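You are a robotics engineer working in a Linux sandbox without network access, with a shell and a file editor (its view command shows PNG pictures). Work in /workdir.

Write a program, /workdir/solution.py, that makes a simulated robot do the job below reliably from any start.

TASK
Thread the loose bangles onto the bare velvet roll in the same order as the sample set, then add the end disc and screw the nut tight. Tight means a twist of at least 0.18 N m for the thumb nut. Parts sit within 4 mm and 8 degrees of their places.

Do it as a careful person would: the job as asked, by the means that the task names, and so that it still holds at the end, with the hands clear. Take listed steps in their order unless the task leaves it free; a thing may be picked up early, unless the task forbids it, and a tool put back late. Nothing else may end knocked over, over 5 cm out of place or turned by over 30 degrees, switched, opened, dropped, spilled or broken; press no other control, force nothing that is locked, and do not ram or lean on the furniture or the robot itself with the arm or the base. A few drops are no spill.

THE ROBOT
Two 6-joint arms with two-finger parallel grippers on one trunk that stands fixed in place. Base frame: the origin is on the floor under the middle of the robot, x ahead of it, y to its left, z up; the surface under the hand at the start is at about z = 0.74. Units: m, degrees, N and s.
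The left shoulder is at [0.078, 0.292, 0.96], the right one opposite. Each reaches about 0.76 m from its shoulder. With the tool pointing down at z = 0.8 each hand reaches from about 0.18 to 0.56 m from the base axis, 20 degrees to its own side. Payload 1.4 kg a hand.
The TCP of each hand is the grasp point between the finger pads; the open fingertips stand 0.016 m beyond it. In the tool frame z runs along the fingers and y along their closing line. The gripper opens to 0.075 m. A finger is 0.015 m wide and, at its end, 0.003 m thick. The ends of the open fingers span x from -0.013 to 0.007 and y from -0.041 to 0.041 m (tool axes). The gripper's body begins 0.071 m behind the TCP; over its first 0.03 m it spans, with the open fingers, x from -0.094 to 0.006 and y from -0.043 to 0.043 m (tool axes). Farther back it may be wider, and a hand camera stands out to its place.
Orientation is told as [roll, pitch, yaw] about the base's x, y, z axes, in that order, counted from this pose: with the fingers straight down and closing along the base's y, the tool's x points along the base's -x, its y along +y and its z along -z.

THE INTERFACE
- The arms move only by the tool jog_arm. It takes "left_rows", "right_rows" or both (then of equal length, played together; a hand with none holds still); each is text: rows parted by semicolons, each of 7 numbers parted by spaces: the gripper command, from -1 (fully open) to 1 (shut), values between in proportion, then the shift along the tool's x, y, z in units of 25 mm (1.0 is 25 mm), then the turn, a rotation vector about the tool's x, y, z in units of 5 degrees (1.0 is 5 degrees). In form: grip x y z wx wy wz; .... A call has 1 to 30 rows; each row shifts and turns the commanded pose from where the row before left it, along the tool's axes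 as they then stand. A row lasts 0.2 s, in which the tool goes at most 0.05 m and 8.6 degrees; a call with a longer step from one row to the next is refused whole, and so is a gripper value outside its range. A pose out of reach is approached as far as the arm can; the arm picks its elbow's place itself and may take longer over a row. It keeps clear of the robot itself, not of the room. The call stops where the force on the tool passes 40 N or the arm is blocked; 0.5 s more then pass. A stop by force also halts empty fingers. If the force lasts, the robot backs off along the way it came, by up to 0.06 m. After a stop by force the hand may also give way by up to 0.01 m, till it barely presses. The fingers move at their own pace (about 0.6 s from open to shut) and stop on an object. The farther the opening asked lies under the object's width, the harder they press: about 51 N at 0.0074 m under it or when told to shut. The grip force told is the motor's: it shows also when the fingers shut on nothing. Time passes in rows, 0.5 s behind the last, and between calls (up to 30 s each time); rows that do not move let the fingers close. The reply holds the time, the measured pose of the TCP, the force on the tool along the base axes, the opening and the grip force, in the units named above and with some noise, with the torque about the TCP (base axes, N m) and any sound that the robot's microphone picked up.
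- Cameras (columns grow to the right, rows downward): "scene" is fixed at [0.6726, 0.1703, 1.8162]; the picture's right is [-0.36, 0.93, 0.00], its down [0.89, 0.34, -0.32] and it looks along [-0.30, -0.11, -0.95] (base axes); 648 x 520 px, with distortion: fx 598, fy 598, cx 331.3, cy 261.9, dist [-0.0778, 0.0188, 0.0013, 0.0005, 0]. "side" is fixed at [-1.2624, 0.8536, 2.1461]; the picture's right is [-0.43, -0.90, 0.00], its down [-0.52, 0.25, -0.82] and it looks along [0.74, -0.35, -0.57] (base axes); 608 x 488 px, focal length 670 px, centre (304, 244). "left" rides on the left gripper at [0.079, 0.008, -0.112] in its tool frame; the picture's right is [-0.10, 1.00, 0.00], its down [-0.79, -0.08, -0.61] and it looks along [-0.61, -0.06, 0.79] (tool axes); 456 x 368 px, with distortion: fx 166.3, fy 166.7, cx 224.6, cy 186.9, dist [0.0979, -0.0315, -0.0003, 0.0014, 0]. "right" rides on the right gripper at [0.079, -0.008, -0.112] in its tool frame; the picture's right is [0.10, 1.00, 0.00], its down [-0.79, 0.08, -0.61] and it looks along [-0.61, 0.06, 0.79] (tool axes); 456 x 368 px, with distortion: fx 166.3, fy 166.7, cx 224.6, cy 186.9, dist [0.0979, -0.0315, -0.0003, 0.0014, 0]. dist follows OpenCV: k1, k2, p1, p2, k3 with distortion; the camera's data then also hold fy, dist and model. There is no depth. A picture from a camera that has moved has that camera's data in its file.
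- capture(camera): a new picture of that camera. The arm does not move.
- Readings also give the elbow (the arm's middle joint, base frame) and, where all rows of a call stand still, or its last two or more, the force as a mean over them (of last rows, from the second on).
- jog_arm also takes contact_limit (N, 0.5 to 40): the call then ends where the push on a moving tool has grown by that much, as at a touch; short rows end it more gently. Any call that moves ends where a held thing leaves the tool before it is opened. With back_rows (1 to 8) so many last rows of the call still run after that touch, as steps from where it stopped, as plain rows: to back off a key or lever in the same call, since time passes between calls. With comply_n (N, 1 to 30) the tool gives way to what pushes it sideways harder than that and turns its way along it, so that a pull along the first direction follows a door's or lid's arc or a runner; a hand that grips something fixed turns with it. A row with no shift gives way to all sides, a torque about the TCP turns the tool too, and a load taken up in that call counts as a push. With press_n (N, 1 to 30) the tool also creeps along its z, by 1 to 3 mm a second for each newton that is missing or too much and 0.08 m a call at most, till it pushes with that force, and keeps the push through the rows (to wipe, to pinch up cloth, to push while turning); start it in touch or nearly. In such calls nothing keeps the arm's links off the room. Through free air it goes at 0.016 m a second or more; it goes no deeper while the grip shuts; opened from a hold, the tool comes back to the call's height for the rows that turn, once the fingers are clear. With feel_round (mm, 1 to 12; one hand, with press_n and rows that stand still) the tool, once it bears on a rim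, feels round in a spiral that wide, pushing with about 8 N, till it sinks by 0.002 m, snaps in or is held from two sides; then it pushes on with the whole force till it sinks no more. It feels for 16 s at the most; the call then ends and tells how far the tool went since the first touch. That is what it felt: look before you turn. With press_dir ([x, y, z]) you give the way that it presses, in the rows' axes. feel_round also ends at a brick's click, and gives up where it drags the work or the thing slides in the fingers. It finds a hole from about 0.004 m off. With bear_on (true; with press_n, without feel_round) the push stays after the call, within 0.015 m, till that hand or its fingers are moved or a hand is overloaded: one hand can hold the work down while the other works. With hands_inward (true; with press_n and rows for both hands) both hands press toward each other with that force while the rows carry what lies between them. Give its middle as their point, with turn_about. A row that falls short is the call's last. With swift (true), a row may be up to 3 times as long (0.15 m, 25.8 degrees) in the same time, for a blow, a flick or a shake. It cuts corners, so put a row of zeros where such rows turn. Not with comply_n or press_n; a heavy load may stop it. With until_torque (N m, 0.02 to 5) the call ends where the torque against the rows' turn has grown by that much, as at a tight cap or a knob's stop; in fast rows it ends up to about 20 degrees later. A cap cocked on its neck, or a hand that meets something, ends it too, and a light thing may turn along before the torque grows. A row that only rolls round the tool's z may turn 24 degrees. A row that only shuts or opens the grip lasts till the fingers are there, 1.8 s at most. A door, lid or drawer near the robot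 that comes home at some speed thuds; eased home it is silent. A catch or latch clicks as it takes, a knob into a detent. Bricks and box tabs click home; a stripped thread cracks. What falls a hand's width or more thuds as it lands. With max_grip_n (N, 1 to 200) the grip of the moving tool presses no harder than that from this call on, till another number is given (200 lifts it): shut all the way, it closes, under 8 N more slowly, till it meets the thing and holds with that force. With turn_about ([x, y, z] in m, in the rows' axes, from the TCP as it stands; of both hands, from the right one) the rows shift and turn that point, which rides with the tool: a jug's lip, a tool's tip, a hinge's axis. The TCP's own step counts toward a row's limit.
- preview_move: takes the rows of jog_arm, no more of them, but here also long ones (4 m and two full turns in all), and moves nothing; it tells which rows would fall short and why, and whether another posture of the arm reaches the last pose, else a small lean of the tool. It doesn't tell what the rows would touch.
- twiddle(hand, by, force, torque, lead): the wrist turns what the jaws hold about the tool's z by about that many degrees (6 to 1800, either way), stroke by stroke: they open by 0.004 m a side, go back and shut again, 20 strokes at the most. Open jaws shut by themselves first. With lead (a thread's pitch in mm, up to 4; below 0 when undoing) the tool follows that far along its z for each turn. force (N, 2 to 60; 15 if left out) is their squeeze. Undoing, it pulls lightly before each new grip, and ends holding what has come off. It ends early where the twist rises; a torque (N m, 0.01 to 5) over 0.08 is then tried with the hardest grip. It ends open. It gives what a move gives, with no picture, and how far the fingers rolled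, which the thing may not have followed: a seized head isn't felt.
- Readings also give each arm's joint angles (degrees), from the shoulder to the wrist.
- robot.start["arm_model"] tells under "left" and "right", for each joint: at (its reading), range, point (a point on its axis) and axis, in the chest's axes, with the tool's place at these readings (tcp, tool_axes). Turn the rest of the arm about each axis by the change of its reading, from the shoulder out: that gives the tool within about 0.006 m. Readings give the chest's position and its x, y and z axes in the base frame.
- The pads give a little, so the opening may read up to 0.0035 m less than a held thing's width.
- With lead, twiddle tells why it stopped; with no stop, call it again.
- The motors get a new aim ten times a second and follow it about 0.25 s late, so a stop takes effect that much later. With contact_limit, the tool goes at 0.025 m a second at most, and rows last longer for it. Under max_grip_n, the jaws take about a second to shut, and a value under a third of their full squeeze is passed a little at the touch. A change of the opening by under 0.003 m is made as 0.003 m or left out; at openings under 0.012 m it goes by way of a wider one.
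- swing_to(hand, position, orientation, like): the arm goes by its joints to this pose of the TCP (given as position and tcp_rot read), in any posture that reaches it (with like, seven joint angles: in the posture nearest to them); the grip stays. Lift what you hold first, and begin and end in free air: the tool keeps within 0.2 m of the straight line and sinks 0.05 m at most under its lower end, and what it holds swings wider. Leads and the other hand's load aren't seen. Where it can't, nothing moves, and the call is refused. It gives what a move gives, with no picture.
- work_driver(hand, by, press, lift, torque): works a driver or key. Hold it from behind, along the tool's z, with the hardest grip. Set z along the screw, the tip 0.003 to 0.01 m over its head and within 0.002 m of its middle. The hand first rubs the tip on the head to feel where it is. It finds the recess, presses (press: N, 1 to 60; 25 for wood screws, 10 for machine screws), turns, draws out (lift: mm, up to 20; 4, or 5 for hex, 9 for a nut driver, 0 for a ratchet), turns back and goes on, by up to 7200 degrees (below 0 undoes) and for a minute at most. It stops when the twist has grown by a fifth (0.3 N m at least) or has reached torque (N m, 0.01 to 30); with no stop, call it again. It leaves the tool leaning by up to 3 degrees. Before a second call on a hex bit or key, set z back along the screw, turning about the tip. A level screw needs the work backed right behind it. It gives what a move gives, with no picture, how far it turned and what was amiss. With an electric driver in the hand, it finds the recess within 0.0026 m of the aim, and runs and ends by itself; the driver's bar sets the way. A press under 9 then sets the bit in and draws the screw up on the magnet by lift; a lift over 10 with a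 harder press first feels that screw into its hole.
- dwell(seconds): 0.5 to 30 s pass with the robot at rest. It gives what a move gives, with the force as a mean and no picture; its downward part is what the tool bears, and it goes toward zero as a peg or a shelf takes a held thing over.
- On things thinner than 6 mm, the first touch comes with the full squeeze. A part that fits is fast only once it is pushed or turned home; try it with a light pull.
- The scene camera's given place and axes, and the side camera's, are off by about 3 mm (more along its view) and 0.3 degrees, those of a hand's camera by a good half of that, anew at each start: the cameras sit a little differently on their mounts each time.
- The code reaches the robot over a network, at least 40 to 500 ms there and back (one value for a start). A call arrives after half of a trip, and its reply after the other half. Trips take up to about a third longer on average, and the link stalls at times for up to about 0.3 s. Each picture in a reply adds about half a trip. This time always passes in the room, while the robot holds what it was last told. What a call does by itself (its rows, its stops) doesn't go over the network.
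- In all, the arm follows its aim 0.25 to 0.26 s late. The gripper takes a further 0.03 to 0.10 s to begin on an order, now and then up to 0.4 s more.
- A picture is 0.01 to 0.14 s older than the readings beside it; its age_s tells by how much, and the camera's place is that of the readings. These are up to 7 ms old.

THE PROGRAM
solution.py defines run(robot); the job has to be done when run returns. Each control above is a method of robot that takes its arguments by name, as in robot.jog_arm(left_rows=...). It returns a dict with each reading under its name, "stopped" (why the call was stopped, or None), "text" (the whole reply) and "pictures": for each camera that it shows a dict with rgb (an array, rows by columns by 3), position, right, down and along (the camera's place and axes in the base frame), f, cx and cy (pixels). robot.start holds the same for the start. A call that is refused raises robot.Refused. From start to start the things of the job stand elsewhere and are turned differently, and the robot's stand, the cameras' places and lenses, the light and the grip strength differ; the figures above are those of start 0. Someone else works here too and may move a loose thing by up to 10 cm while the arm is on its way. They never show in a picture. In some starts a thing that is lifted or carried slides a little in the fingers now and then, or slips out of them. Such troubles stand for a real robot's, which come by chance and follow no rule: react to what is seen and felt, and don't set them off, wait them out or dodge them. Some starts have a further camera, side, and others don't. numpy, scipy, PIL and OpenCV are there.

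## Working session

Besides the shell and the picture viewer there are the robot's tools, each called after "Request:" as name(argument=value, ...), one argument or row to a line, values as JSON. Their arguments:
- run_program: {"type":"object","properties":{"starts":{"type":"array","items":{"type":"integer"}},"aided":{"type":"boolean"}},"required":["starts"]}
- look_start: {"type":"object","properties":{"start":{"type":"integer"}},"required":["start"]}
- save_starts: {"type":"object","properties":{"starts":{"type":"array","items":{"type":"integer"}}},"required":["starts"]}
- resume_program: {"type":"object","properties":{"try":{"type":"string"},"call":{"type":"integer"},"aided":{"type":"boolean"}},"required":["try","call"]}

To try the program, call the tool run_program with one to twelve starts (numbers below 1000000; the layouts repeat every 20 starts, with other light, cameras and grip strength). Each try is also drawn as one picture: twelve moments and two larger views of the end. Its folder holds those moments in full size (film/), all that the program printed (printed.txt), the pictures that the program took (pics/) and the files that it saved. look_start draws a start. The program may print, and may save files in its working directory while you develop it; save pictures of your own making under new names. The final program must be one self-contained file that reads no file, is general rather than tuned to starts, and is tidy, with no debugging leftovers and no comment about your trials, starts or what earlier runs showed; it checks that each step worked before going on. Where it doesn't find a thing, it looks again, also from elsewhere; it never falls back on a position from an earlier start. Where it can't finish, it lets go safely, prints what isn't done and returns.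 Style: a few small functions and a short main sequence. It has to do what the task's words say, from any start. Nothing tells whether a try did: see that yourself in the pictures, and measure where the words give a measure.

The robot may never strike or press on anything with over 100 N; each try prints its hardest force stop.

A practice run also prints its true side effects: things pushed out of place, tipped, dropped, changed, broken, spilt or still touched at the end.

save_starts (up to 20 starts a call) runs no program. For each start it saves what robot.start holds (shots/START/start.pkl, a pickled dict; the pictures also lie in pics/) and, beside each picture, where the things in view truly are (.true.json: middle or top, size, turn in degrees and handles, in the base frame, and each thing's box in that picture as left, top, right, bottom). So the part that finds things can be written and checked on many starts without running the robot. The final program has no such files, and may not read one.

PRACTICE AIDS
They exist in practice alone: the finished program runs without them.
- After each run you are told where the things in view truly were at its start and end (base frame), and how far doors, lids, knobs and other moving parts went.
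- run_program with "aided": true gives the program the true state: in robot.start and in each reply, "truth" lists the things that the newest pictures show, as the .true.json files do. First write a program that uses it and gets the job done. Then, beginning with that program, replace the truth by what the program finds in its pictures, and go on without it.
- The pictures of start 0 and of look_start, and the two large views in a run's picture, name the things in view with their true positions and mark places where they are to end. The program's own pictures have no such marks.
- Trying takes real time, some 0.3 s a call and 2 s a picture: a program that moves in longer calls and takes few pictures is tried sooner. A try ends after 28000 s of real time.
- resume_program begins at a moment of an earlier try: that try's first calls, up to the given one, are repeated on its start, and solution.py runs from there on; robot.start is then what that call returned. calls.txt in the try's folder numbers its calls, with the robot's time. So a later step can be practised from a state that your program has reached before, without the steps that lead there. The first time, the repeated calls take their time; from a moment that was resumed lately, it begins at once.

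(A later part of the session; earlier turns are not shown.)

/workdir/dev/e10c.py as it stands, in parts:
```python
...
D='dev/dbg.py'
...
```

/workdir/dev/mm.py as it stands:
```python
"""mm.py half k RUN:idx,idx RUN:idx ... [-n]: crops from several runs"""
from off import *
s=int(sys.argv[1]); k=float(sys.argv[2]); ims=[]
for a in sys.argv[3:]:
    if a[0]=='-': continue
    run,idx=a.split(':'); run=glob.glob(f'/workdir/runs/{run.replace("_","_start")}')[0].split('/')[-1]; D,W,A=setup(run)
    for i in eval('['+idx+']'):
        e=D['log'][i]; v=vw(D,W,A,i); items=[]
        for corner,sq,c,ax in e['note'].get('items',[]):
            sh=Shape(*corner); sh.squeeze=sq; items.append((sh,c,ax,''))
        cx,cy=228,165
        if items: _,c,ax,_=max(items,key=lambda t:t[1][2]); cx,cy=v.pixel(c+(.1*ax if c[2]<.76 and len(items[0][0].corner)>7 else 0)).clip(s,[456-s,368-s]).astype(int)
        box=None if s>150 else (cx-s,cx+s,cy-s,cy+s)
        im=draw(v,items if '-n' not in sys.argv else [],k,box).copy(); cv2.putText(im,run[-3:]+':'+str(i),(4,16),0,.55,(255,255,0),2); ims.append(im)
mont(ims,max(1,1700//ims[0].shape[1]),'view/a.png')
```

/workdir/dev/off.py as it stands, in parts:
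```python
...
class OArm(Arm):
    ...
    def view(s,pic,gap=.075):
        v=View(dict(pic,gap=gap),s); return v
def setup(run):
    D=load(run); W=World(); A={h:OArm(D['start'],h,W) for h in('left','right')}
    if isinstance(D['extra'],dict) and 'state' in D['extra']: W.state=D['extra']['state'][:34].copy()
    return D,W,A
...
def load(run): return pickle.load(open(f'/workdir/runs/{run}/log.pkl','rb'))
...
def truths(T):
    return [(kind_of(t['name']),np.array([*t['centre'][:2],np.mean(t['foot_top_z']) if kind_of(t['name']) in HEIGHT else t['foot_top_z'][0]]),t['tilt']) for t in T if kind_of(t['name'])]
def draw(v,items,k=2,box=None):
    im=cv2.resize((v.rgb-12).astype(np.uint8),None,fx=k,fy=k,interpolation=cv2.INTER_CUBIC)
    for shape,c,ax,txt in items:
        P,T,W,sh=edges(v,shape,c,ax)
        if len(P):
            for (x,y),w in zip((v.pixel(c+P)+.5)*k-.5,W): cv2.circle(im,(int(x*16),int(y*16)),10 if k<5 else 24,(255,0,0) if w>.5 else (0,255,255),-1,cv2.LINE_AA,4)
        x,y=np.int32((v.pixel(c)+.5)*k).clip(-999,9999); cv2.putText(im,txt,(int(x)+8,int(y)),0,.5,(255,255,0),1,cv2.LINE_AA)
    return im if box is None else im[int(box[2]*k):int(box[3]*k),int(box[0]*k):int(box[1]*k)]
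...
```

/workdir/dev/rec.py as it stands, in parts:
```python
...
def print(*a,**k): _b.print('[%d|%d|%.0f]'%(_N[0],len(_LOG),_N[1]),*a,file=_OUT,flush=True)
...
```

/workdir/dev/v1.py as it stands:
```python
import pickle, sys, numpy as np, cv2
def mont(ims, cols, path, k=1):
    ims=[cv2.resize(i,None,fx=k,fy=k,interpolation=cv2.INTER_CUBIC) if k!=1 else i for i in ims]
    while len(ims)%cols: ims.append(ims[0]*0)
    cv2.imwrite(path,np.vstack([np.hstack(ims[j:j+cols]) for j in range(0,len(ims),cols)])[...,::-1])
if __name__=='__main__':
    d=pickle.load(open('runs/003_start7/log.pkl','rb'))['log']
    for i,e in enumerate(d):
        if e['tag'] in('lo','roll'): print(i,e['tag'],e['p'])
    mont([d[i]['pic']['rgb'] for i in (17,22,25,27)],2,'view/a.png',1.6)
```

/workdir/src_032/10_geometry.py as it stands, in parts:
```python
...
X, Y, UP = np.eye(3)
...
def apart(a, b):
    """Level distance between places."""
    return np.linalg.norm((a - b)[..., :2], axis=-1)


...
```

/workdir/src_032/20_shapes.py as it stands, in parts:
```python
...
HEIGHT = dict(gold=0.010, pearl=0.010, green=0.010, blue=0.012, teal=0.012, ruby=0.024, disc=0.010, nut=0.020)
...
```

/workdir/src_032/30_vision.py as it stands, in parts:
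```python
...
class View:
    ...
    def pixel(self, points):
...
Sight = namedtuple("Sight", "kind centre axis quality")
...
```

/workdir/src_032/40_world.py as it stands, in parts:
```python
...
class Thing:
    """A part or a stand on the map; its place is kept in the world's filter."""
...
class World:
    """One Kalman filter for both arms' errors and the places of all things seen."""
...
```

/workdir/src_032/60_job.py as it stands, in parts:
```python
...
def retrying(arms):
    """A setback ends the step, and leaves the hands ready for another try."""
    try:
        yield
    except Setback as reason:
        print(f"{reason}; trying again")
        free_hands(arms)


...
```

View /workdir/view/a.png

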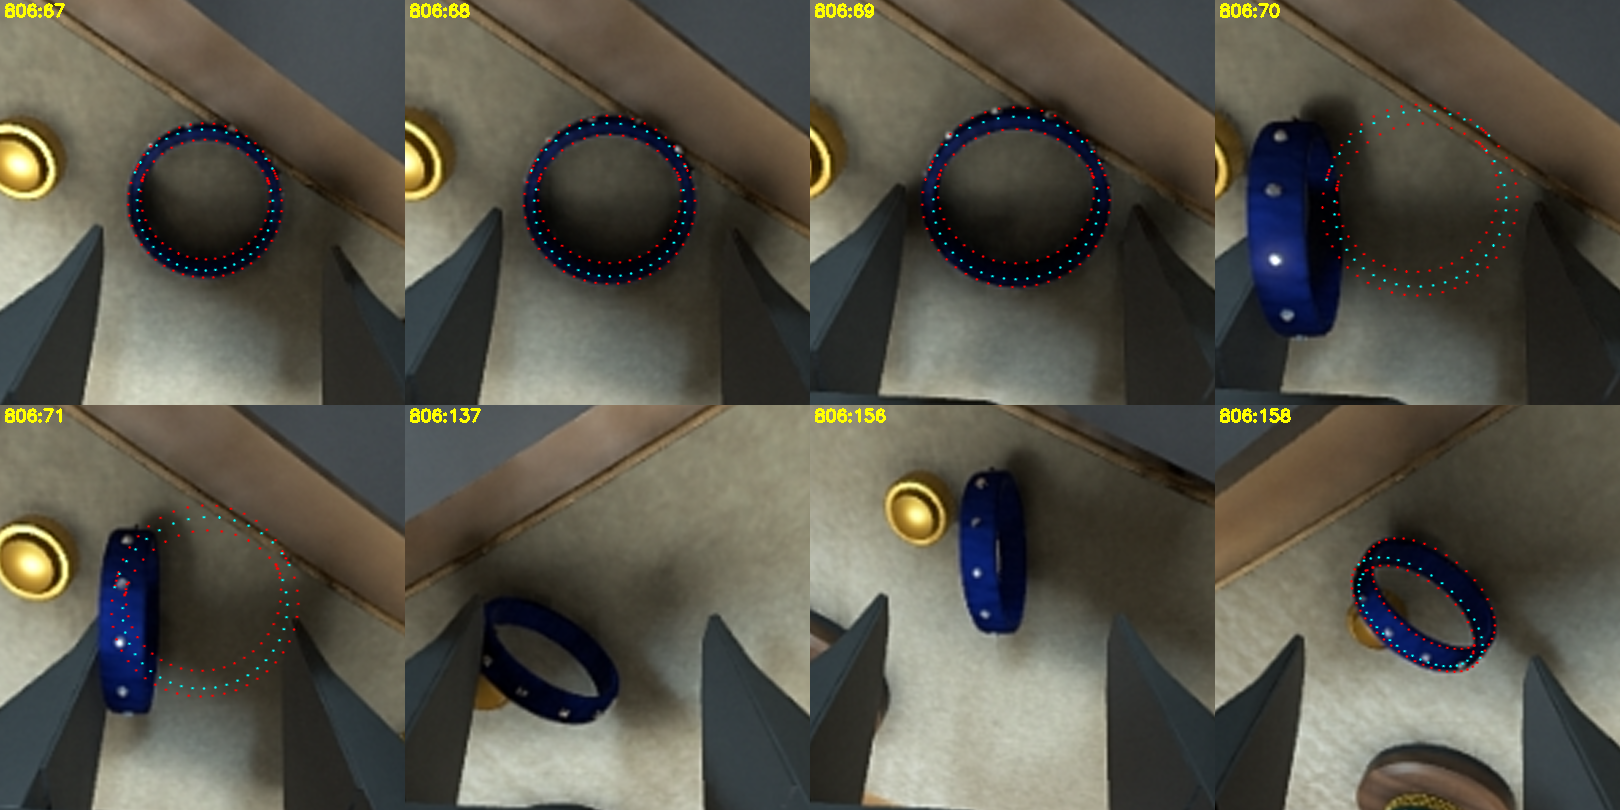

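```bash
cd /workdir; for s in 800 802 804 807 808 809 810 811; do grep -v LEFT runs/032_start$s/out.txt | grep -B3 'trying again' | grep -v -e '^--' -e 'grip miss' -e ' map ' -e '=====' -e ' check ' -e ' sunk ' | sed -e "s/^\[[0-9]*|\([0-9]*\)|[0-9]*\]/$s:\1/" -e 's/; trying again//' | cut -c1-150; done
```

```text
800:84 inspect left ruby [0.502 0.16  0.757] tilt 9 ruby q0.47 d (+0.7 -0.2 -0.8) tilt 14 T(+3.6 -3.9 -5.0) tilt 20 
800:85 track left ruby [0.502 0.16  0.757] tilt 9 ruby q0.32 d (+3.5 -5.0 -4.4) tilt 6 T(+3.6 -3.9 -5.0) tilt 20 m1(+2.4 +1.2 +1.3)
800:85 the ruby part is not where it was
800:160 track left gold [0.242 0.24  0.757] tilt 0 gold q0.61 d (-0.0 -0.2 -0.4) tilt 1 T(+1.6 -4.7 +0.5) tilt 0 m1(+0.5 +0.6 -0.2)
800:161 track left gold [0.242 0.24  0.756] tilt 0 gold q0.46 d (-1.8 -4.5 -6.3) tilt 5 T(+2.6 -3.8 -0.7) tilt 5 m6(+3.9 +0.8 +4.3)
800:161 the hand does not get to the gold part
802:74 track right green [ 0.314 -0.214  0.756] tilt 0 green q0.74 d (+0.2 +0.1 -0.4) tilt 0 T(-12.5 -1.3 -0.1) tilt 0 m1(-0.2 +0.4 -0.7)
802:75 held green q0.31 in(+6.3 -0.4 +10.5) L-5.8/7 g58.7 T(-22.9 -1.3 +34.6) tilt 0
802:75 the green part is not in the fingers
802:142 track right pearl [ 0.428 -0.405  0.75 ] tilt 9 pearl q0.69 d (-0.5 -0.4 +0.1) tilt 9 T(-14.8 -0.6 +1.3) tilt 9 m1(+0.4 +0.8 +1.0)
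802:143 held pearl q0.28 in(+3.4 -3.3 +20.8) L-13.2/-8 g58.0 T(-21.7 -3.1 +24.3) tilt 9
802:143 the pearl part is not in the fingers
804:39   low (-0.5 -0.3 -5.0) TRUE(+1.4 -0.2 +21.0) 5/0 own-0.5 q0.51/0.73/0.10 q0.64 in(+3.2 +0.9 +8.7) L-9.4/1 g58.4 m2(-0.2 +0.2 -0.2)
804:41   low (+0.1 -0.2 -6.0) TRUE(+2.2 +0.4 +28.0) 4/0 own+0.1 q0.47/0.76/0.07 q0.66 in(+3.2 +0.8 +8.5) L-8.3/1 g58.4 m6(+0.7 -0.2 +1.1)
804:43   low (-0.4 -0.3 -6.5) TRUE(+2.8 -0.4 +34.0) 3/0 own-0.4 q0.48/0.76/0.11 q0.66 in(+3.3 +0.9 +8.6) L-7.9/1 g58.4 m6(-0.6 -0.1 -1.1)
804:43 the gold part cannot be centred over the roll
804:197 inspect left gold [ 0.221 -0.13   0.757] tilt 27 gold q0.62 d (-0.8 -0.2 +1.1) tilt 30 T(-14.9 -2.2 +1.3) tilt 0 
804:198 track left gold [ 0.221 -0.13   0.757] tilt 27 gold q0.31 d (+0.7 -0.9 +0.8) tilt 24 T(-14.9 -2.2 +1.3) tilt 0 m1(+2.6 +0.6 +3.5)
804:198 the gold part is not where it was
807:63 track right blue [ 0.308 -0.05   0.76 ] tilt 0 blue q0.79 d (-0.2 -0.6 +0.1) tilt 1 T(+0.2 -4.6 +2.9) tilt 0 m1(+0.7 -0.3 +0.0)
807:64 held blue q0.26 in(+8.4 -1.9 +11.0) L40.1/-3 g58.5 T(-0.0 -8.4 +34.6) tilt 0
807:64 the blue part is not in the fingers
807:197 track right teal [ 0.308 -0.052  0.76 ] tilt 0 teal q0.78 d (-0.2 -0.4 +0.2) tilt 1 T(+0.4 -3.7 +3.0) tilt 0 m1(-0.0 -0.1 -0.5)
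807:198 held teal q0.34 in(+1.4 +0.3 +16.4) L39.3/1 g57.7 T(-1.0 -2.8 +31.4) tilt 0
807:198 the teal part is not in the fingers
808:101 track left green [0.235 0.464 0.745] tilt 0 green q0.75 d (-0.0 +0.0 +0.1) tilt 1 T(-1.6 -4.8 +0.4) tilt 0 m1(+1.5 +0.2 +0.6)
808:102 track left green [0.235 0.464 0.745] tilt 0 green q0.62 d (+1.1 -2.4 -2.3) tilt 2 T(-2.6 -3.8 +0.4) tilt 4 m6(+10.4 +1.2 +5.5)
808:102 the hand does not get to the green part
809:183 held nut q0.65 in(-1.6 +0.1 +9.7) L28.7/-0 g27.4 T(+0.5 -3.6 -0.5) tilt 1
809:183 TEXT heard: thud
809:184 held nut q0.35 in(-7.9 -1.4 +13.3) L28.8/-0 g22.5 T(+108.2 +54.2 +200.0) tilt 1
809:184 the nut part is not in the fingers
810:84 inspect left ruby [ 0.628 -0.051  0.754] tilt 5 ruby q0.49 d (+1.5 -1.1 -1.0) tilt 6 T(-9.7 -3.4 -8.9) tilt 0 
810:84 the ruby part is out of reach
811:174 inspect left gold [0.205 0.165 0.759] tilt 14 gold q0.68 d (-0.4 +0.3 +1.1) tilt 15 T(-7.0 -1.4 +3.2) tilt 0 
811:175 track right gold [0.205 0.165 0.759] tilt 14 gold q0.00 d (+0.0 +0.0 +0.0) tilt 14 T(-7.0 -1.4 +3.2) tilt 0 m1(+3.4 +1.7 +3.3)
811:175 the gold part is not where it was
811:176 inspect left gold [0.204 0.164 0.761] tilt 25 gold q0.64 d (-0.6 +1.2 +1.3) tilt 27 T(-8.3 -1.6 +4.8) tilt 0 
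811:177 track right gold [0.204 0.164 0.761] tilt 25 gold q0.31 d (+2.3 -2.5 +1.2) tilt 28 T(-8.3 -1.6 +4.8) tilt 0 m1(-0.4 +0.1 +0.4)
811:177 the gold part is not where it was
811:194 inspect left gold [0.205 0.165 0.759] tilt 16 gold q0.68 d (-0.3 +0.2 +1.0) tilt 17 T(-7.3 -1.4 +2.6) tilt 0 
811:195 track right gold [0.205 0.165 0.759] tilt 16 gold q0.00 d (+0.0 +0.0 +0.0) tilt 16 T(-7.3 -1.4 +2.6) tilt 0 m1(+0.3 +0.3 -0.5)
811:195 the gold part is not where it was
```

```bash
cd /workdir; rm -f view/*.png; grep -v LEFT runs/032_start804/out.txt | sed -n '5,26p' | sed -e "s/^\[[0-9]*|\([0-9]*\)|[0-9]*\]/\1/" | cut -c1-140; python3 dev/mm.py 75 2.7 032_804:23,24,25,26,27,28,41,42
```

```text
4 RENEW left [-0.  0. -0.] [0.1 0.  0.1] 1.1 s None
16 map blue(0.23,-0.04) blue(0.29,0.19) disc(0.43,0.47) gold(0.22,-0.13) gold(0.23,0.28) green(0.19,0.04) green(0.22,0.47) nut(0.30,-0.02) p
17 read sample q0.70 gold teal pearl blue green ruby green blue pearl teal gold
18 read sample q0.73 gold teal pearl blue green ruby green blue pearl teal gold
18 ===== gold
19 inspect left gold [0.232 0.278 0.756] tilt 0 gold q0.73 d (+0.6 +0.3 +0.0) tilt 1 T(-12.5 -1.8 +0.4) tilt 0 
20 track left gold [0.232 0.278 0.756] tilt 0 gold q0.71 d (-0.6 -0.9 +1.4) tilt 1 T(-12.5 -1.8 +0.4) tilt 0 m1(+3.7 -2.0 -4.0)
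21 track left gold [0.232 0.278 0.757] tilt 0 gold q0.74 d (+0.1 -0.1 -0.2) tilt 1 T(-12.7 -2.3 +1.1) tilt 0 m1(+0.4 -0.0 -0.1)
22 track left gold [0.232 0.278 0.757] tilt 0 gold q0.73 d (+0.2 +0.0 +0.1) tilt 1 T(-12.6 -2.4 +1.0) tilt 0 m1(+0.5 +0.3 -1.3)
22 grip miss (+0.3 +0.3 -1.4)
23 held gold q0.67 in(+2.2 +0.8 +8.9) L-6.6/1 g58.4 T(-12.6 -2.5 +2.6) tilt 1
23 watch 16.875 -126.717 57.283 0.189
23 RENEW right [-2.  4. -0.] [-0.1  0.1  0.7] 1.1 s None
25   low (+5.2 -5.3 +41.7) TRUE(+4.7 -6.4 +42.0) 2/0 own+3.1 q0.66/0.77/0.50 q0.65 in(+3.1 +0.9 +8.0) L-7.2/1 g58.4 
27   low (-2.5 +1.0 +7.3) TRUE(-2.8 +0.4 +9.0) 2/0 own-4.6 q0.63/0.72/0.39 q0.64 in(+3.4 +0.9 +8.9) L-9.8/1 g58.4 m2(+0.5 +1.2 -1.3)
29   low (-1.0 -0.3 -0.7) TRUE(-1.6 -1.2 +2.0) 4/0 own-3.0 q0.60/0.74/0.43 q0.61 in(+3.6 +1.1 +8.5) L-10.1/1 g58.4 m6(-0.5 +1.2 +0.1)
31   low (-1.8 +0.3 +0.1) TRUE(-0.8 -0.6 +4.0) 4/0 own-2.4 q0.58/0.75/0.31 q0.61 in(+3.6 +1.2 +8.6) L-9.9/2 g58.4 m6(+0.0 +0.4 +0.5)
33   low (-0.5 +0.1 -5.0) TRUE(+1.4 -0.2 +5.0) 4/0 own-0.5 q0.59/0.77/0.20 q0.61 in(+3.2 +1.0 +8.2) L-7.5/1 g58.4 m6(+0.9 -0.4 +1.3)
35   low (-0.8 -0.0 -6.3) TRUE(+2.2 +0.4 +11.0) 3/0 own-0.8 q0.53/0.76/0.20 q0.66 in(+3.6 +0.9 +9.0) L-10.1/1 g58.4 m2(+0.3 +0.2 +0.4)
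37   low (+1.9 -0.4 -3.1) TRUE(+3.6 +0.2 +18.0) 4/0 own+1.9 q0.43/0.76/0.16 q0.66 in(+3.5 +0.9 +9.1) L-11.0/1 g58.4 m6(-0.3 -1.3 -0.0)
39   low (-0.5 -0.3 -5.0) TRUE(+1.4 -0.2 +21.0) 5/0 own-0.5 q0.51/0.73/0.10 q0.64 in(+3.2 +0.9 +8.7) L-9.4/1 g58.4 m2(-0.2 +0.2 -0.2)
41   low (+0.1 -0.2 -6.0) TRUE(+2.2 +0.4 +28.0) 4/0 own+0.1 q0.47/0.76/0.07 q0.66 in(+3.2 +0.8 +8.5) L-8.3/1 g58.4 m6(+0.7 -0.2 +1.1)
```

View /workdir/view/a.png

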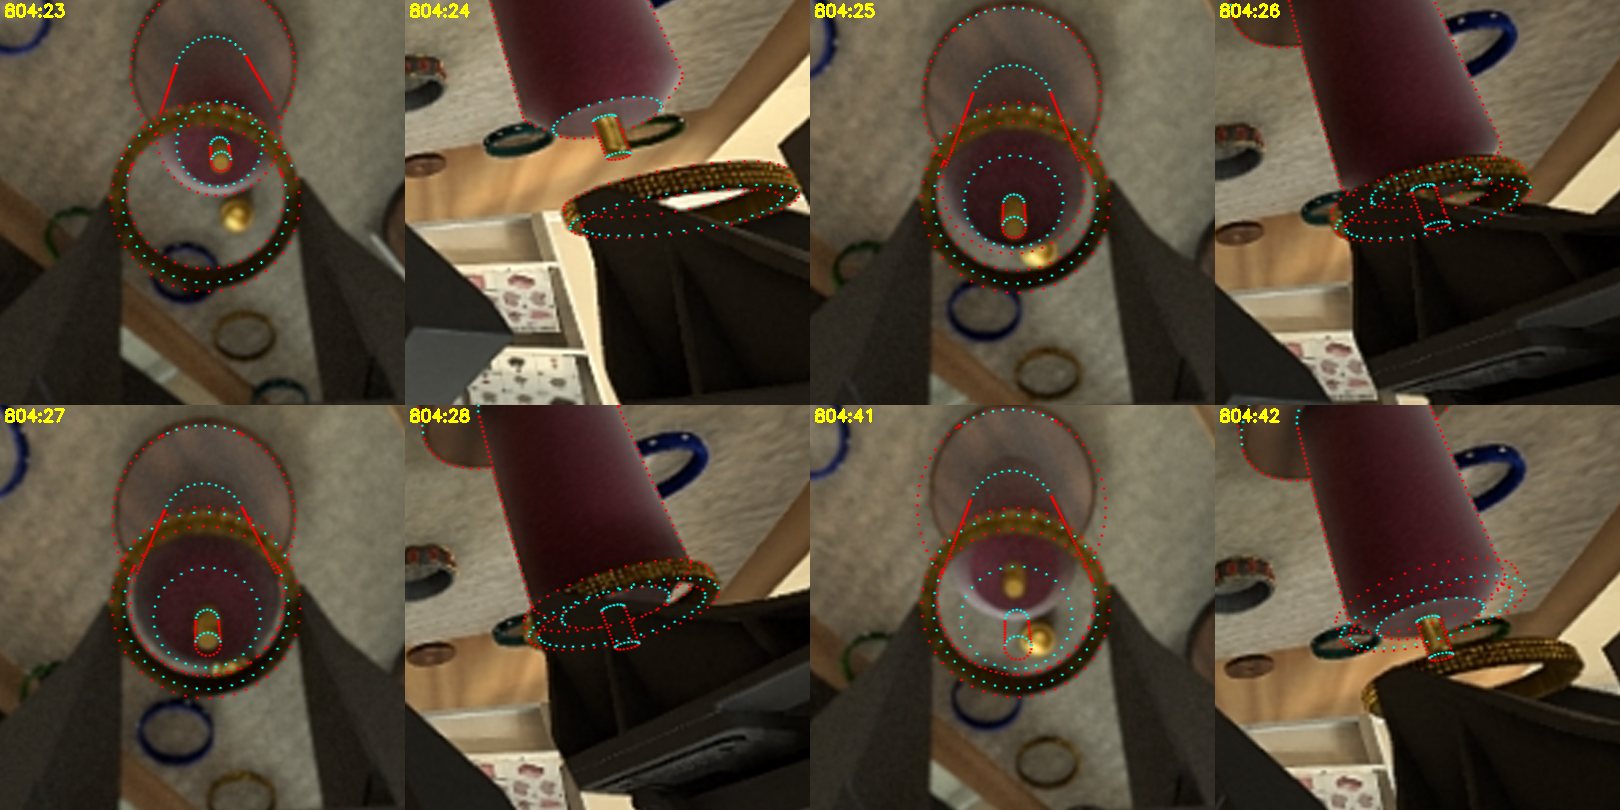

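```bash
cd /workdir
cat dev/off.py; cat dev/p1.py; cat dev/dbg.py
```

```text
import pickle,sys,glob,time
for f in ('10_geometry','20_shapes','30_vision','40_world'): exec(open(f'/workdir/src/{f}.py').read())
sys.path.insert(0,'/workdir/dev')
from v1 import mont
np.set_printoptions(precision=4,suppress=True,linewidth=220)
exec(open('/workdir/src/50_arm.py').read())
class _R:
    def __init__(s,start): s.start=start
class OArm(Arm):
    def __init__(s,start,side,world): super().__init__(_R(start),side,world)
    def view(s,pic,gap=.075):
        v=View(dict(pic,gap=gap),s); return v
def setup(run):
    D=load(run); W=World(); A={h:OArm(D['start'],h,W) for h in('left','right')}
    if isinstance(D['extra'],dict) and 'state' in D['extra']: W.state=D['extra']['state'][:34].copy()
    return D,W,A
def vw(D,W,A,i):
    e=D['log'][i]
    if 'state' in e: W.state[:34]=e['state']
    return A[e['side']].view(e['pic'],e['read'][e['side']+'_finger_gap'])
def load(run): return pickle.load(open(f'/workdir/runs/{run}/log.pkl','rb'))
def kind_of(name):
    for k in list(HEIGHT)+['sample','roll']:
        if k in name: return k
def truths(T):
    return [(kind_of(t['name']),np.array([*t['centre'][:2],np.mean(t['foot_top_z']) if kind_of(t['name']) in HEIGHT else t['foot_top_z'][0]]),t['tilt']) for t in T if kind_of(t['name'])]
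def draw(v,items,k=2,box=None):
    im=cv2.resize((v.rgb-12).astype(np.uint8),None,fx=k,fy=k,interpolation=cv2.INTER_CUBIC)
    for shape,c,ax,txt in items:
        P,T,W,sh=edges(v,shape,c,ax)
        if len(P):
            for (x,y),w in zip((v.pixel(c+P)+.5)*k-.5,W): cv2.circle(im,(int(x*16),int(y*16)),10 if k<5 else 24,(255,0,0) if w>.5 else (0,255,255),-1,cv2.LINE_AA,4)
        x,y=np.int32((v.pixel(c)+.5)*k).clip(-999,9999); cv2.putText(im,txt,(int(x)+8,int(y)),0,.5,(255,255,0),1,cv2.LINE_AA)
    return im if box is None else im[int(box[2]*k):int(box[3]*k),int(box[0]*k):int(box[1]*k)]
def hue0(c): return c[0]-c[1],c[2]-c[1]
from off import *
def dbg(*a): pass
D,W,A=setup('031_start702')
def prep(i):
    e=D['log'][i]; W.stands={}; W.stack=e['stack']; W.state=W.state[:34]; W.cover=W.cover[:34,:34]
    for k,p in e['stands'].items(): W.stands[k]=Thing(W,Sight(k,p,UP,1)); W.state[W.stands[k].slot]=p
    return e,vw(D,W,A,i)
e,v=prep(62); c=np.array([.333,.18,.757])
for kind in('pearl','gold','ruby'):
    centre,axis,q=fit(v,SHAPES[kind],c,UP,sway=12); print(kind,centre,q,named(v,kind,centre,axis))
    colours=tints(v,SHAPES[kind],centre,axis); dark, light = np.median(colours[:len(colours) // 2 + 1], axis=0), colours[len(colours) * 3 // 4]
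    ground = np.median(v.colours(centre + circle(16) * 0.045), axis=0); print((dark-ground).mean(),(light-ground).mean(),hue(dark),hue(light),hue(ground))


# ======== DEV ONLY: debugging hook ========
_EXTRA=[]; _G={}; _AIDED=False
def _mm(v): return '(%s)'%' '.join('%+.1f'%x for x in np.asarray(v)*1000)
def _true(name,near):
    T=[t for e in _LOG[-2:][::-1] for t in (e['truth'] or []) if name in t['name']]
    return min(T,key=lambda t:round(np.linalg.norm(np.array(t['centre'])-near)/.2)) if name=='bare' and T else min(T,key=lambda t:np.linalg.norm(np.array(t['centre'])-near)) if T else None
def _tr(name,near):
    t=_true(name,near); return '' if t is None else 'T%s tilt %d'%(_mm(near-t['centre']),t['tilt'])
def _note(v):
    e=v.entry; e.setdefault('state',v.state); e['stack']=v.arm.world.stack; e['stands']={k:t.place for k,t in v.arm.world.stands.items()}; return e['note']
_look=Arm.look
def _look2(self):
    v=_look(self); v.entry=_LOG[-1]; v.state=self.world.state[:34].copy(); _note(v); return v
Arm.look=_look2
def _item(N,shape,c,ax): N.setdefault('items',[]).append((shape.corner*1000,shape.squeeze,c,ax))
def dbg(what,*a):
    if a and isinstance(a[0],View): v=a[0]; N=_note(v)
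    if what=='read': N['read']=tuple(a[1]); _item(N,stand(*(v.arm.world.stack if a[1].kind=='roll' else FULL)),*a[1][1:3]); print('read',a[1].kind,'q%.2f'%a[1].quality,' '.join(a[2]))
    elif what in('inspect','track'):
        s,t=a[1:]; N[what]=s and tuple(s)
        if s: _item(N,SHAPES[s.kind],s.centre,s.axis)
        print(what,v.entry['side'],t.kind,t.place.round(3),'tilt %.0f'%angle(t.axis,UP),*(['none'] if s is None else [s.kind,'q%.2f'%s.quality,'d',_mm(s.centre-t.place),'tilt %.0f'%angle(s.axis,UP)]),_tr(t.kind,t.place),_G.pop('miss',''))
    elif what=='grip':
        arm,t=a; p,R=arm.true(arm.q); print('grip miss',_mm(p-holding(t.kind,t.place,t.axis,R)))
    elif what=='settle': arm,miss=a; _G['n']=_G.get('n',0)*('miss' in _G)+1; _G['miss']='m%d'%_G['n']+_mm(turn(UP,-arm.q[0]).dot(-miss))
    elif what=='held':
        s,arm=a[1:]; p,R=v.tool; N['held']=tuple(s); _item(N,held_part(arm)[0],s.centre,s.axis)
        N['msg']='q%.2f in%s L%.1f/%.0f g%.1f'%(s.quality,_mm(R.T@(s.centre-p)),np.degrees(np.arcsin(-R[:,0]@s.axis)),np.degrees(np.arcsin(R[:,1]@s.axis)),v.gap*1000)
        if apart(s.centre,v.arm.world.stands['roll'].place)>.03 or s.quality<.35: print('held',s.kind,N['msg'],_tr(s.kind,s.centre))
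    elif what=='lower':
        own,miss,m1,v2,other,part,arm=a[1:]; _item(N,stand(),*own[1:3]); sh,beside,ax=held_part(arm); q=0
        if v2: beside,q=part.centre,part.quality; N2=_note(v2); _item(N2,stand(),*other[1:3]); _item(N2,sh,beside,ax)
        else: other=own
        y=unit(v.tool[1][:,1]*[1,1,0]); F=np.array([np.cross(y,UP),y,UP]); k=arm.held.kind; t=_true(k,beside); r=_true('bare',own.centre); extra=''; N['miss']=miss
        if t and r: N['true']=np.array(t['centre'])-r['centre']+(.09-ROLL_TOP)*UP; extra='TRUE%s %d/%d'%(_mm(F@N['true']),t['tilt'],r['tilt'])
        print('  low',_mm(F@miss),extra,'own%+.1f'%((F@m1)[0]*1000),'q%.2f/%.2f/%.2f'%(own.quality,other.quality,q),N['msg'],_G.pop('miss',''))
    elif what=='stand':
        s,t=a[1:]; N['stand']=tuple(s); r=_true('bare' if s.kind=='roll' else 'sample',s.centre)
        if s.quality<.5 or apart(s.centre,t.place)>.008: print('stand',v.entry['side'],s.kind,'q%.2f'%s.quality,_mm(s.centre-t.place),r and r['centre'])
    elif what=='map': print('map',' '.join(sorted('%s(%.2f,%.2f)'%(t.kind,*t.place[:2]) for t in a[0].things)))
    elif what=='sunk':
        arm,d=a; k=arm.held.kind; s=''
        if _AIDED:
            v=(arm if arm.other.parked else arm.other).look(); t=_true(k,held_part(arm)[1]); r=_true('bare',UP); y=unit(arm.true(arm.q)[1][:,1]*[1,1,0]); F=np.array([np.cross(y,UP),y,UP])
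            if t and r: s='TRUE%s %d/%d'%(_mm(F@(np.array(t['centre'])-r['centre']+.09*UP)),t['tilt'],r['tilt'])
        print('sunk',k,'%.1f'%(d*1000),s,'g%.1f'%(arm.reply['finger_gap']*1000))
    elif what=='caught':
        roll,c,k,vote=a[1:]; _item(N,stand(*v.arm.world.stack),*roll[1:3]); _item(N,SHAPES[k],c.centre,c.axis); N['check']=(tuple(roll),vote,tuple(c))
        T=[t for t in v.entry['truth'] or [] if k in t['name'] and apart(np.array(t['centre']),roll.centre)<.03]
        print('check',k,'q%.2f gain %+.2f'%(roll.quality,vote),'caught z%.0f tilt %.0f q%.2f'%((c.centre-roll.centre)[2]*1000,angle(c.axis,UP),c.quality),[(round(t['centre'][2]*1000-751),t['tilt']) for t in T])
    elif what=='crest':
        roll,b,r,z,arm,foot=a[1:]; _item(N,stand(*v.arm.world.stack),*roll[1:3]); _item(N,SHAPES[b.kind],b.centre,b.axis); t=_true(b.kind,b.centre); u=_true('bare',roll.centre)
        print('crest r%.1f z%.1f'%(r*1000,z*1000),'q%.2f/%.2f'%(roll.quality,b.quality),_mm(b.centre-foot),'dz%.0f'%((foot-roll.centre)[2]*1000),'tilt %.0f/%.0f'%(angle(b.axis,UP),heading(b.axis)),t and u and 'T%s %d'%(_mm(np.array(t['centre'])-u['centre']+.09*UP),t['tilt']),_G.pop('miss',''))
    elif what=='spread':
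        arm,foot,high,depth=a; p,R=arm.true(arm.q); tip=p+R@[.003,0,.016]+(arm.aside*R[:,1])+high*arm.reply['finger_gap']/2-foot-ROLL_TOP*UP; s=''
        if depth is None: r=_true('bare',foot); return print('spread',*_G.pop('sp'),r and (r['centre'][:2],r['tilt']))
        if _AIDED:
            v=arm.look(); T=[t for t in v.entry['truth'] if 'bangle' in t['name'] and 'bare' not in t['name'] and 'sample' not in t['name'] and apart(np.array(t['centre']),foot)<.03 and t['centre'][2]>.885]; s=''.join('T%d'%(t['tilt']) for t in T)
        _G.setdefault('sp',[]).append('%+.0f,%.1f,%.0f%s'%(tip@np.cross(high,UP)*1000,tip@high*1000,(tip[2]+ROLL_TOP)*1000,s))
    elif what=='cap':
        roll,s=a[1:]; _item(N,stand(*v.arm.world.stack),*roll[1:3]); _item(N,SHAPES[s.kind],s.centre,s.axis); t=_true(s.kind,s.centre); print('cap',s.kind,'q%.2f/%.2f'%(roll.quality,s.quality),_mm(s.centre-roll.centre),'tilt %.0f'%angle(s.axis,roll.axis),t and (t['centre'],t['tilt']))
    elif what=='stroke':
        roll,nut=a[1:]; _item(N,stand(*v.arm.world.stack),*roll[1:3]); t=_true('nut',nut); r=_true('bare',nut); _G['s']='stroke q%.2f'%roll.quality+(' z%.3f %4.0f roll %s %4.0f/%d'%(t['centre'][2],t['yaw'],r['centre'][:2],r['yaw'],r['tilt']) if t and r else '')
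    elif what=='twist':
        arm,p,R,idle=a; here,tool=arm.true(arm.q); _G.setdefault('tw',[]).append((arm.reply['torque'][2],*((here+tool@GRIP-p-R@GRIP)*1000),*np.subtract(arm.reply['force'],idle)))
    elif what=='nut':
        W=np.array(_G.pop('tw')); _EXTRA.append(W); print(_G.pop('s','dry'),'tw',' '.join('%3.0f'%x for x in W[:,0]*100),'| off %+.1f %+.1f %+.1f max %.1f f %+.1f %+.1f %.0f max %.1f'%(*W[:,1:4].mean(0),np.hypot(*W[:,1:3].T).max(),*W[:,4:].mean(0),np.hypot(*W[:,4:6].T).max()),'rise %.2f'%a[1] if a[1:] else '')
    elif what=='tight':
        s=a[0]; print('tight after %.1f turns'%(len(s.free)*s.share))
        if _AIDED: s.places(); print(_G.pop('s'))
        if globals().get('SPIN'): free=s.free; s.free=[[9]*12]*5; s.turn(); s.free=free; s.places(); print(_G.pop('s'))
    elif what!='pic': print(what,*(np.round(x,3) if isinstance(x,(float,np.ndarray)) else x for x in a))
```

```bash
cd /workdir; du -sh runs; df -h . | tail -1; cat > dev/mkset.py <<'E'
"""collect close views of loose/held parts with approximate truth in the map frame -> dev/set.pkl"""
from off import *
import os
out=[]; starts={}
for d in sorted(sum([glob.glob(f'/workdir/runs/{p}*') for p in sys.argv[1:]],[])):
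    run=os.path.basename(d)
    try: D,W,A=setup(run)
    except Exception as ex: print(run,ex); continue
    starts[run]={k:v for k,v in D['start'].items() if k!='pictures'}; starts[run]['pictures']={h:{k:v for k,v in D['start']['pictures'][h].items() if k!='rgb'} for h in('left','right')}
    offs=[]; rows=[]
    for i,e in enumerate(D['log']):
        N=e['note']
        for tag in('inspect','track','held'):
            s=N.get(tag)
            if not s or not e['truth'] or 'state' not in e: continue
            T=[t for t in truths(e['truth']) if t[0] in HEIGHT and np.linalg.norm(t[1]-s[1])<.035]
            if not T: continue
            t=min(T,key=lambda t:np.linalg.norm(t[1]-s[1])-.02*(t[0]==s[0]))
            if s[0] in('blue','green','teal') and s[3]>.68 and t[0]==s[0] and s[1][2]<.83: offs.append((s[1],s[1]-t[1],e['side'],i))
            rows.append(dict(run=run,i=i,tag=tag,sight=s,kind=t[0],true=t[1],tilt=t[2],e={k:e[k] for k in('pic','side','read','state','stack','stands')},items=N.get('items')))
    for r in rows:
        if not offs: continue
        w=np.array([(1+3*(h==r['e']['side']))/(.03+apart(p,r['true']))**2 for p,o,h,i in offs]); r['true']=r['true']+w@np.array([o for p,o,h,i in offs])/w.sum(); out.append(r)
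    print(run,len(rows),len(offs))
pickle.dump((starts,out),open('/workdir/dev/set.pkl','wb'))
from collections import Counter
print(Counter((r['kind'],r['tag']) for r in out))
E
time python3 dev/mkset.py 032 031 030 2>&1 | tail -2; ls -la dev/set.pkl; free -g | head -2
```

```text
11G	runs
/dev/vda        252G   13G   69G  16% /
032_start811 127 35
Counter({('gold', 'held'): 235, ('teal', 'held'): 219, ('pearl', 'held'): 219, ('gold', 'track'): 200, ('green', 'held'): 190, ('teal', 'track'): 186, ('pearl', 'track'): 166, ('green', 'track'): 165, ('blue', 'held'): 145, ('blue', 'track'): 127, ('gold', 'inspect'): 81, ('ruby', 'held'): 81, ('nut', 'held'): 72, ('ruby', 'track'): 66, ('teal', 'inspect'): 60, ('disc', 'held'): 58, ('green', 'inspect'): 55, ('pearl', 'inspect'): 51, ('nut', 'track'): 49, ('blue', 'inspect'): 48, ('disc', 'track'): 42, ('ruby', 'inspect'): 24, ('nut', 'inspect'): 15, ('disc', 'inspect'): 14})
-rw-r--r-- 1 agent agent 1299066801 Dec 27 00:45 dev/set.pkl
               total        used        free      shared  buff/cache   available
Mem:               3           0           2           0           1           3
real	0m4.788s
user	0m2.320s
sys	0m2.311s
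```

```bash
cd /workdir; cat > /tmp/sp.py <<'E'
import pickle
starts,out=pickle.load(open('/workdir/dev/set.pkl','rb'))
for k in set(r['kind'] for r in out): pickle.dump((starts,[r for r in out if r['kind']==k]),open(f'/workdir/dev/set_{k}.pkl','wb'))
E
python3 /tmp/sp.py; rm dev/set.pkl; cat > dev/bench.py <<'E'
from off import *
import off
def dbg(*a): pass
_C={}
def rows(kind,tags=('inspect','track','held')):
    starts,out=pickle.load(open(f'/workdir/dev/set_{kind}.pkl','rb'))
    for r in out:
        if r['tag'] not in tags: continue
        if r['run'] not in _C:
            W=World(); _C[r['run']]=W,{h:OArm(starts[r['run']],h,W) for h in('left','right')}
        W,A=_C[r['run']]; e=r['e']; W.stands={}; W.stack=e['stack']; W.state=e['state'].copy(); W.cover=W.cover[:34,:34]
        for k,p in e['stands'].items(): W.stands[k]=Thing(W,Sight(k,p,UP,1)); W.state[W.stands[k].slot]=p
        r['name']='%s_%s:%d'%(r['run'][:3],r['run'][-3:],r['i'])
        yield r,A[e['side']].view(e['pic'],e['read'][e['side']+'_finger_gap'])
def crop(v,items,c,s=45,k=3,txt=''):
    cx,cy=v.pixel(c).clip(s,[456-s,368-s]).astype(int); im=draw(v,[(*i,'') for i in items],k,(cx-s,cx+s,cy-s,cy+s)).copy(); cv2.putText(im,txt,(3,13),0,.42,(255,255,0),1,cv2.LINE_AA); return im
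E
cat > dev/b1.py <<'E'
from bench import *
ims=[]
for r,v in rows('nut'):
    s=r['sight']; d=(s[1]-r['true'])*1000
    if np.linalg.norm(d)>4.5 or s[3]<.55: print(r['name'],r['tag'],'q%.2f'%s[3],d.round(1),r['tilt'])
E
python3 dev/b1.py | awk '{printf "%s ; ", $0} END {print ""}' | cut -c1-3000
```

```text
030_614:277 track q0.54 [ 4.  -1.4 -1.8] 23 ; 030_614:278 track q0.55 [ 6.2  1.2 -2.4] 23 ; 030_614:279 track q0.53 [ 1.8 -0.8 -1.3] 23 ; 030_614:288 track q0.57 [ 4.1  1.7 -2.5] 23 ; 030_614:289 track q0.58 [ 3.3  2.4 -2.5] 23 ; 032_800:200 held q0.76 [ 5.5  1.9 -1.5] 1 ; 032_800:207 track q0.49 [ 4.3 -0.7 -1.7] 26 ; 032_800:208 track q0.47 [ 1.8  0.3 -4.4] 26 ; 032_800:209 track q0.31 [ 2.6  0.9 -4.2] 26 ; 032_800:211 held q0.75 [ 6.   1.1 -1.4] 1 ; 032_803:297 held q0.69 [ 3.9  0.1 -3. ] 0 ; 032_804:233 held q0.80 [ 4.4  2.3 -3.6] 0 ; 032_804:234 held q0.74 [ 5.7  1.4 -3.7] 1 ; 032_804:235 held q0.78 [ 5.5  0.9 -3.8] 0 ; 032_804:236 held q0.79 [ 5.8  1.2 -3.3] 0 ; 032_805:247 track q0.31 [  3.9   8.  -13.2] 0 ; 032_805:252 track q0.63 [  5.8  -3.2 -10. ] 0 ; 032_805:253 track q0.54 [  8.9  -3.6 -11.6] 0 ; 032_805:254 track q0.54 [ 10.1  -3.5 -13.1] 0 ; 032_805:255 held q0.52 [ 12.1  -2.6 -17.1] 1 ; 032_805:256 inspect q0.39 [1.3 2.5 3.1] 0 ; 032_805:257 track q0.36 [2.3 2.3 2.8] 0 ; 032_805:258 track q0.50 [1.7 3.9 6.6] 0 ; 032_805:259 track q0.52 [1.2 3.5 7.1] 0 ; 032_805:260 held q0.47 [2.  1.9 7.6] 1 ; 032_805:261 held q0.51 [ 6.1 -0.7  6.8] 1 ; 032_805:262 held q0.55 [ 4.6 -0.6  7.4] 1 ; 032_805:263 held q0.53 [ 4.9 -0.3  7.1] 0 ; 032_805:264 held q0.51 [ 3.2 -2.1  9. ] 0 ; 032_805:265 held q0.51 [ 2.1 -2.5  9.9] 0 ; 032_805:266 held q0.51 [ 1.8 -3.1 10.9] 0 ; 032_805:267 held q0.49 [ 1.3 -3.7 11.7] 0 ; 032_805:268 held q0.45 [ 0.8 -4.1 12.6] 0 ; 032_805:269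 held q0.53 [ 1.9 -4.  11.4] 0 ; 032_805:270 held q0.51 [ 1.1 -4.2 11.7] 0 ; 032_808:190 held q0.76 [ 5.2  2.  -2.6] 2 ; 032_810:221 held q0.67 [ 2.8  1.4 -3.3] 1 ; 
```

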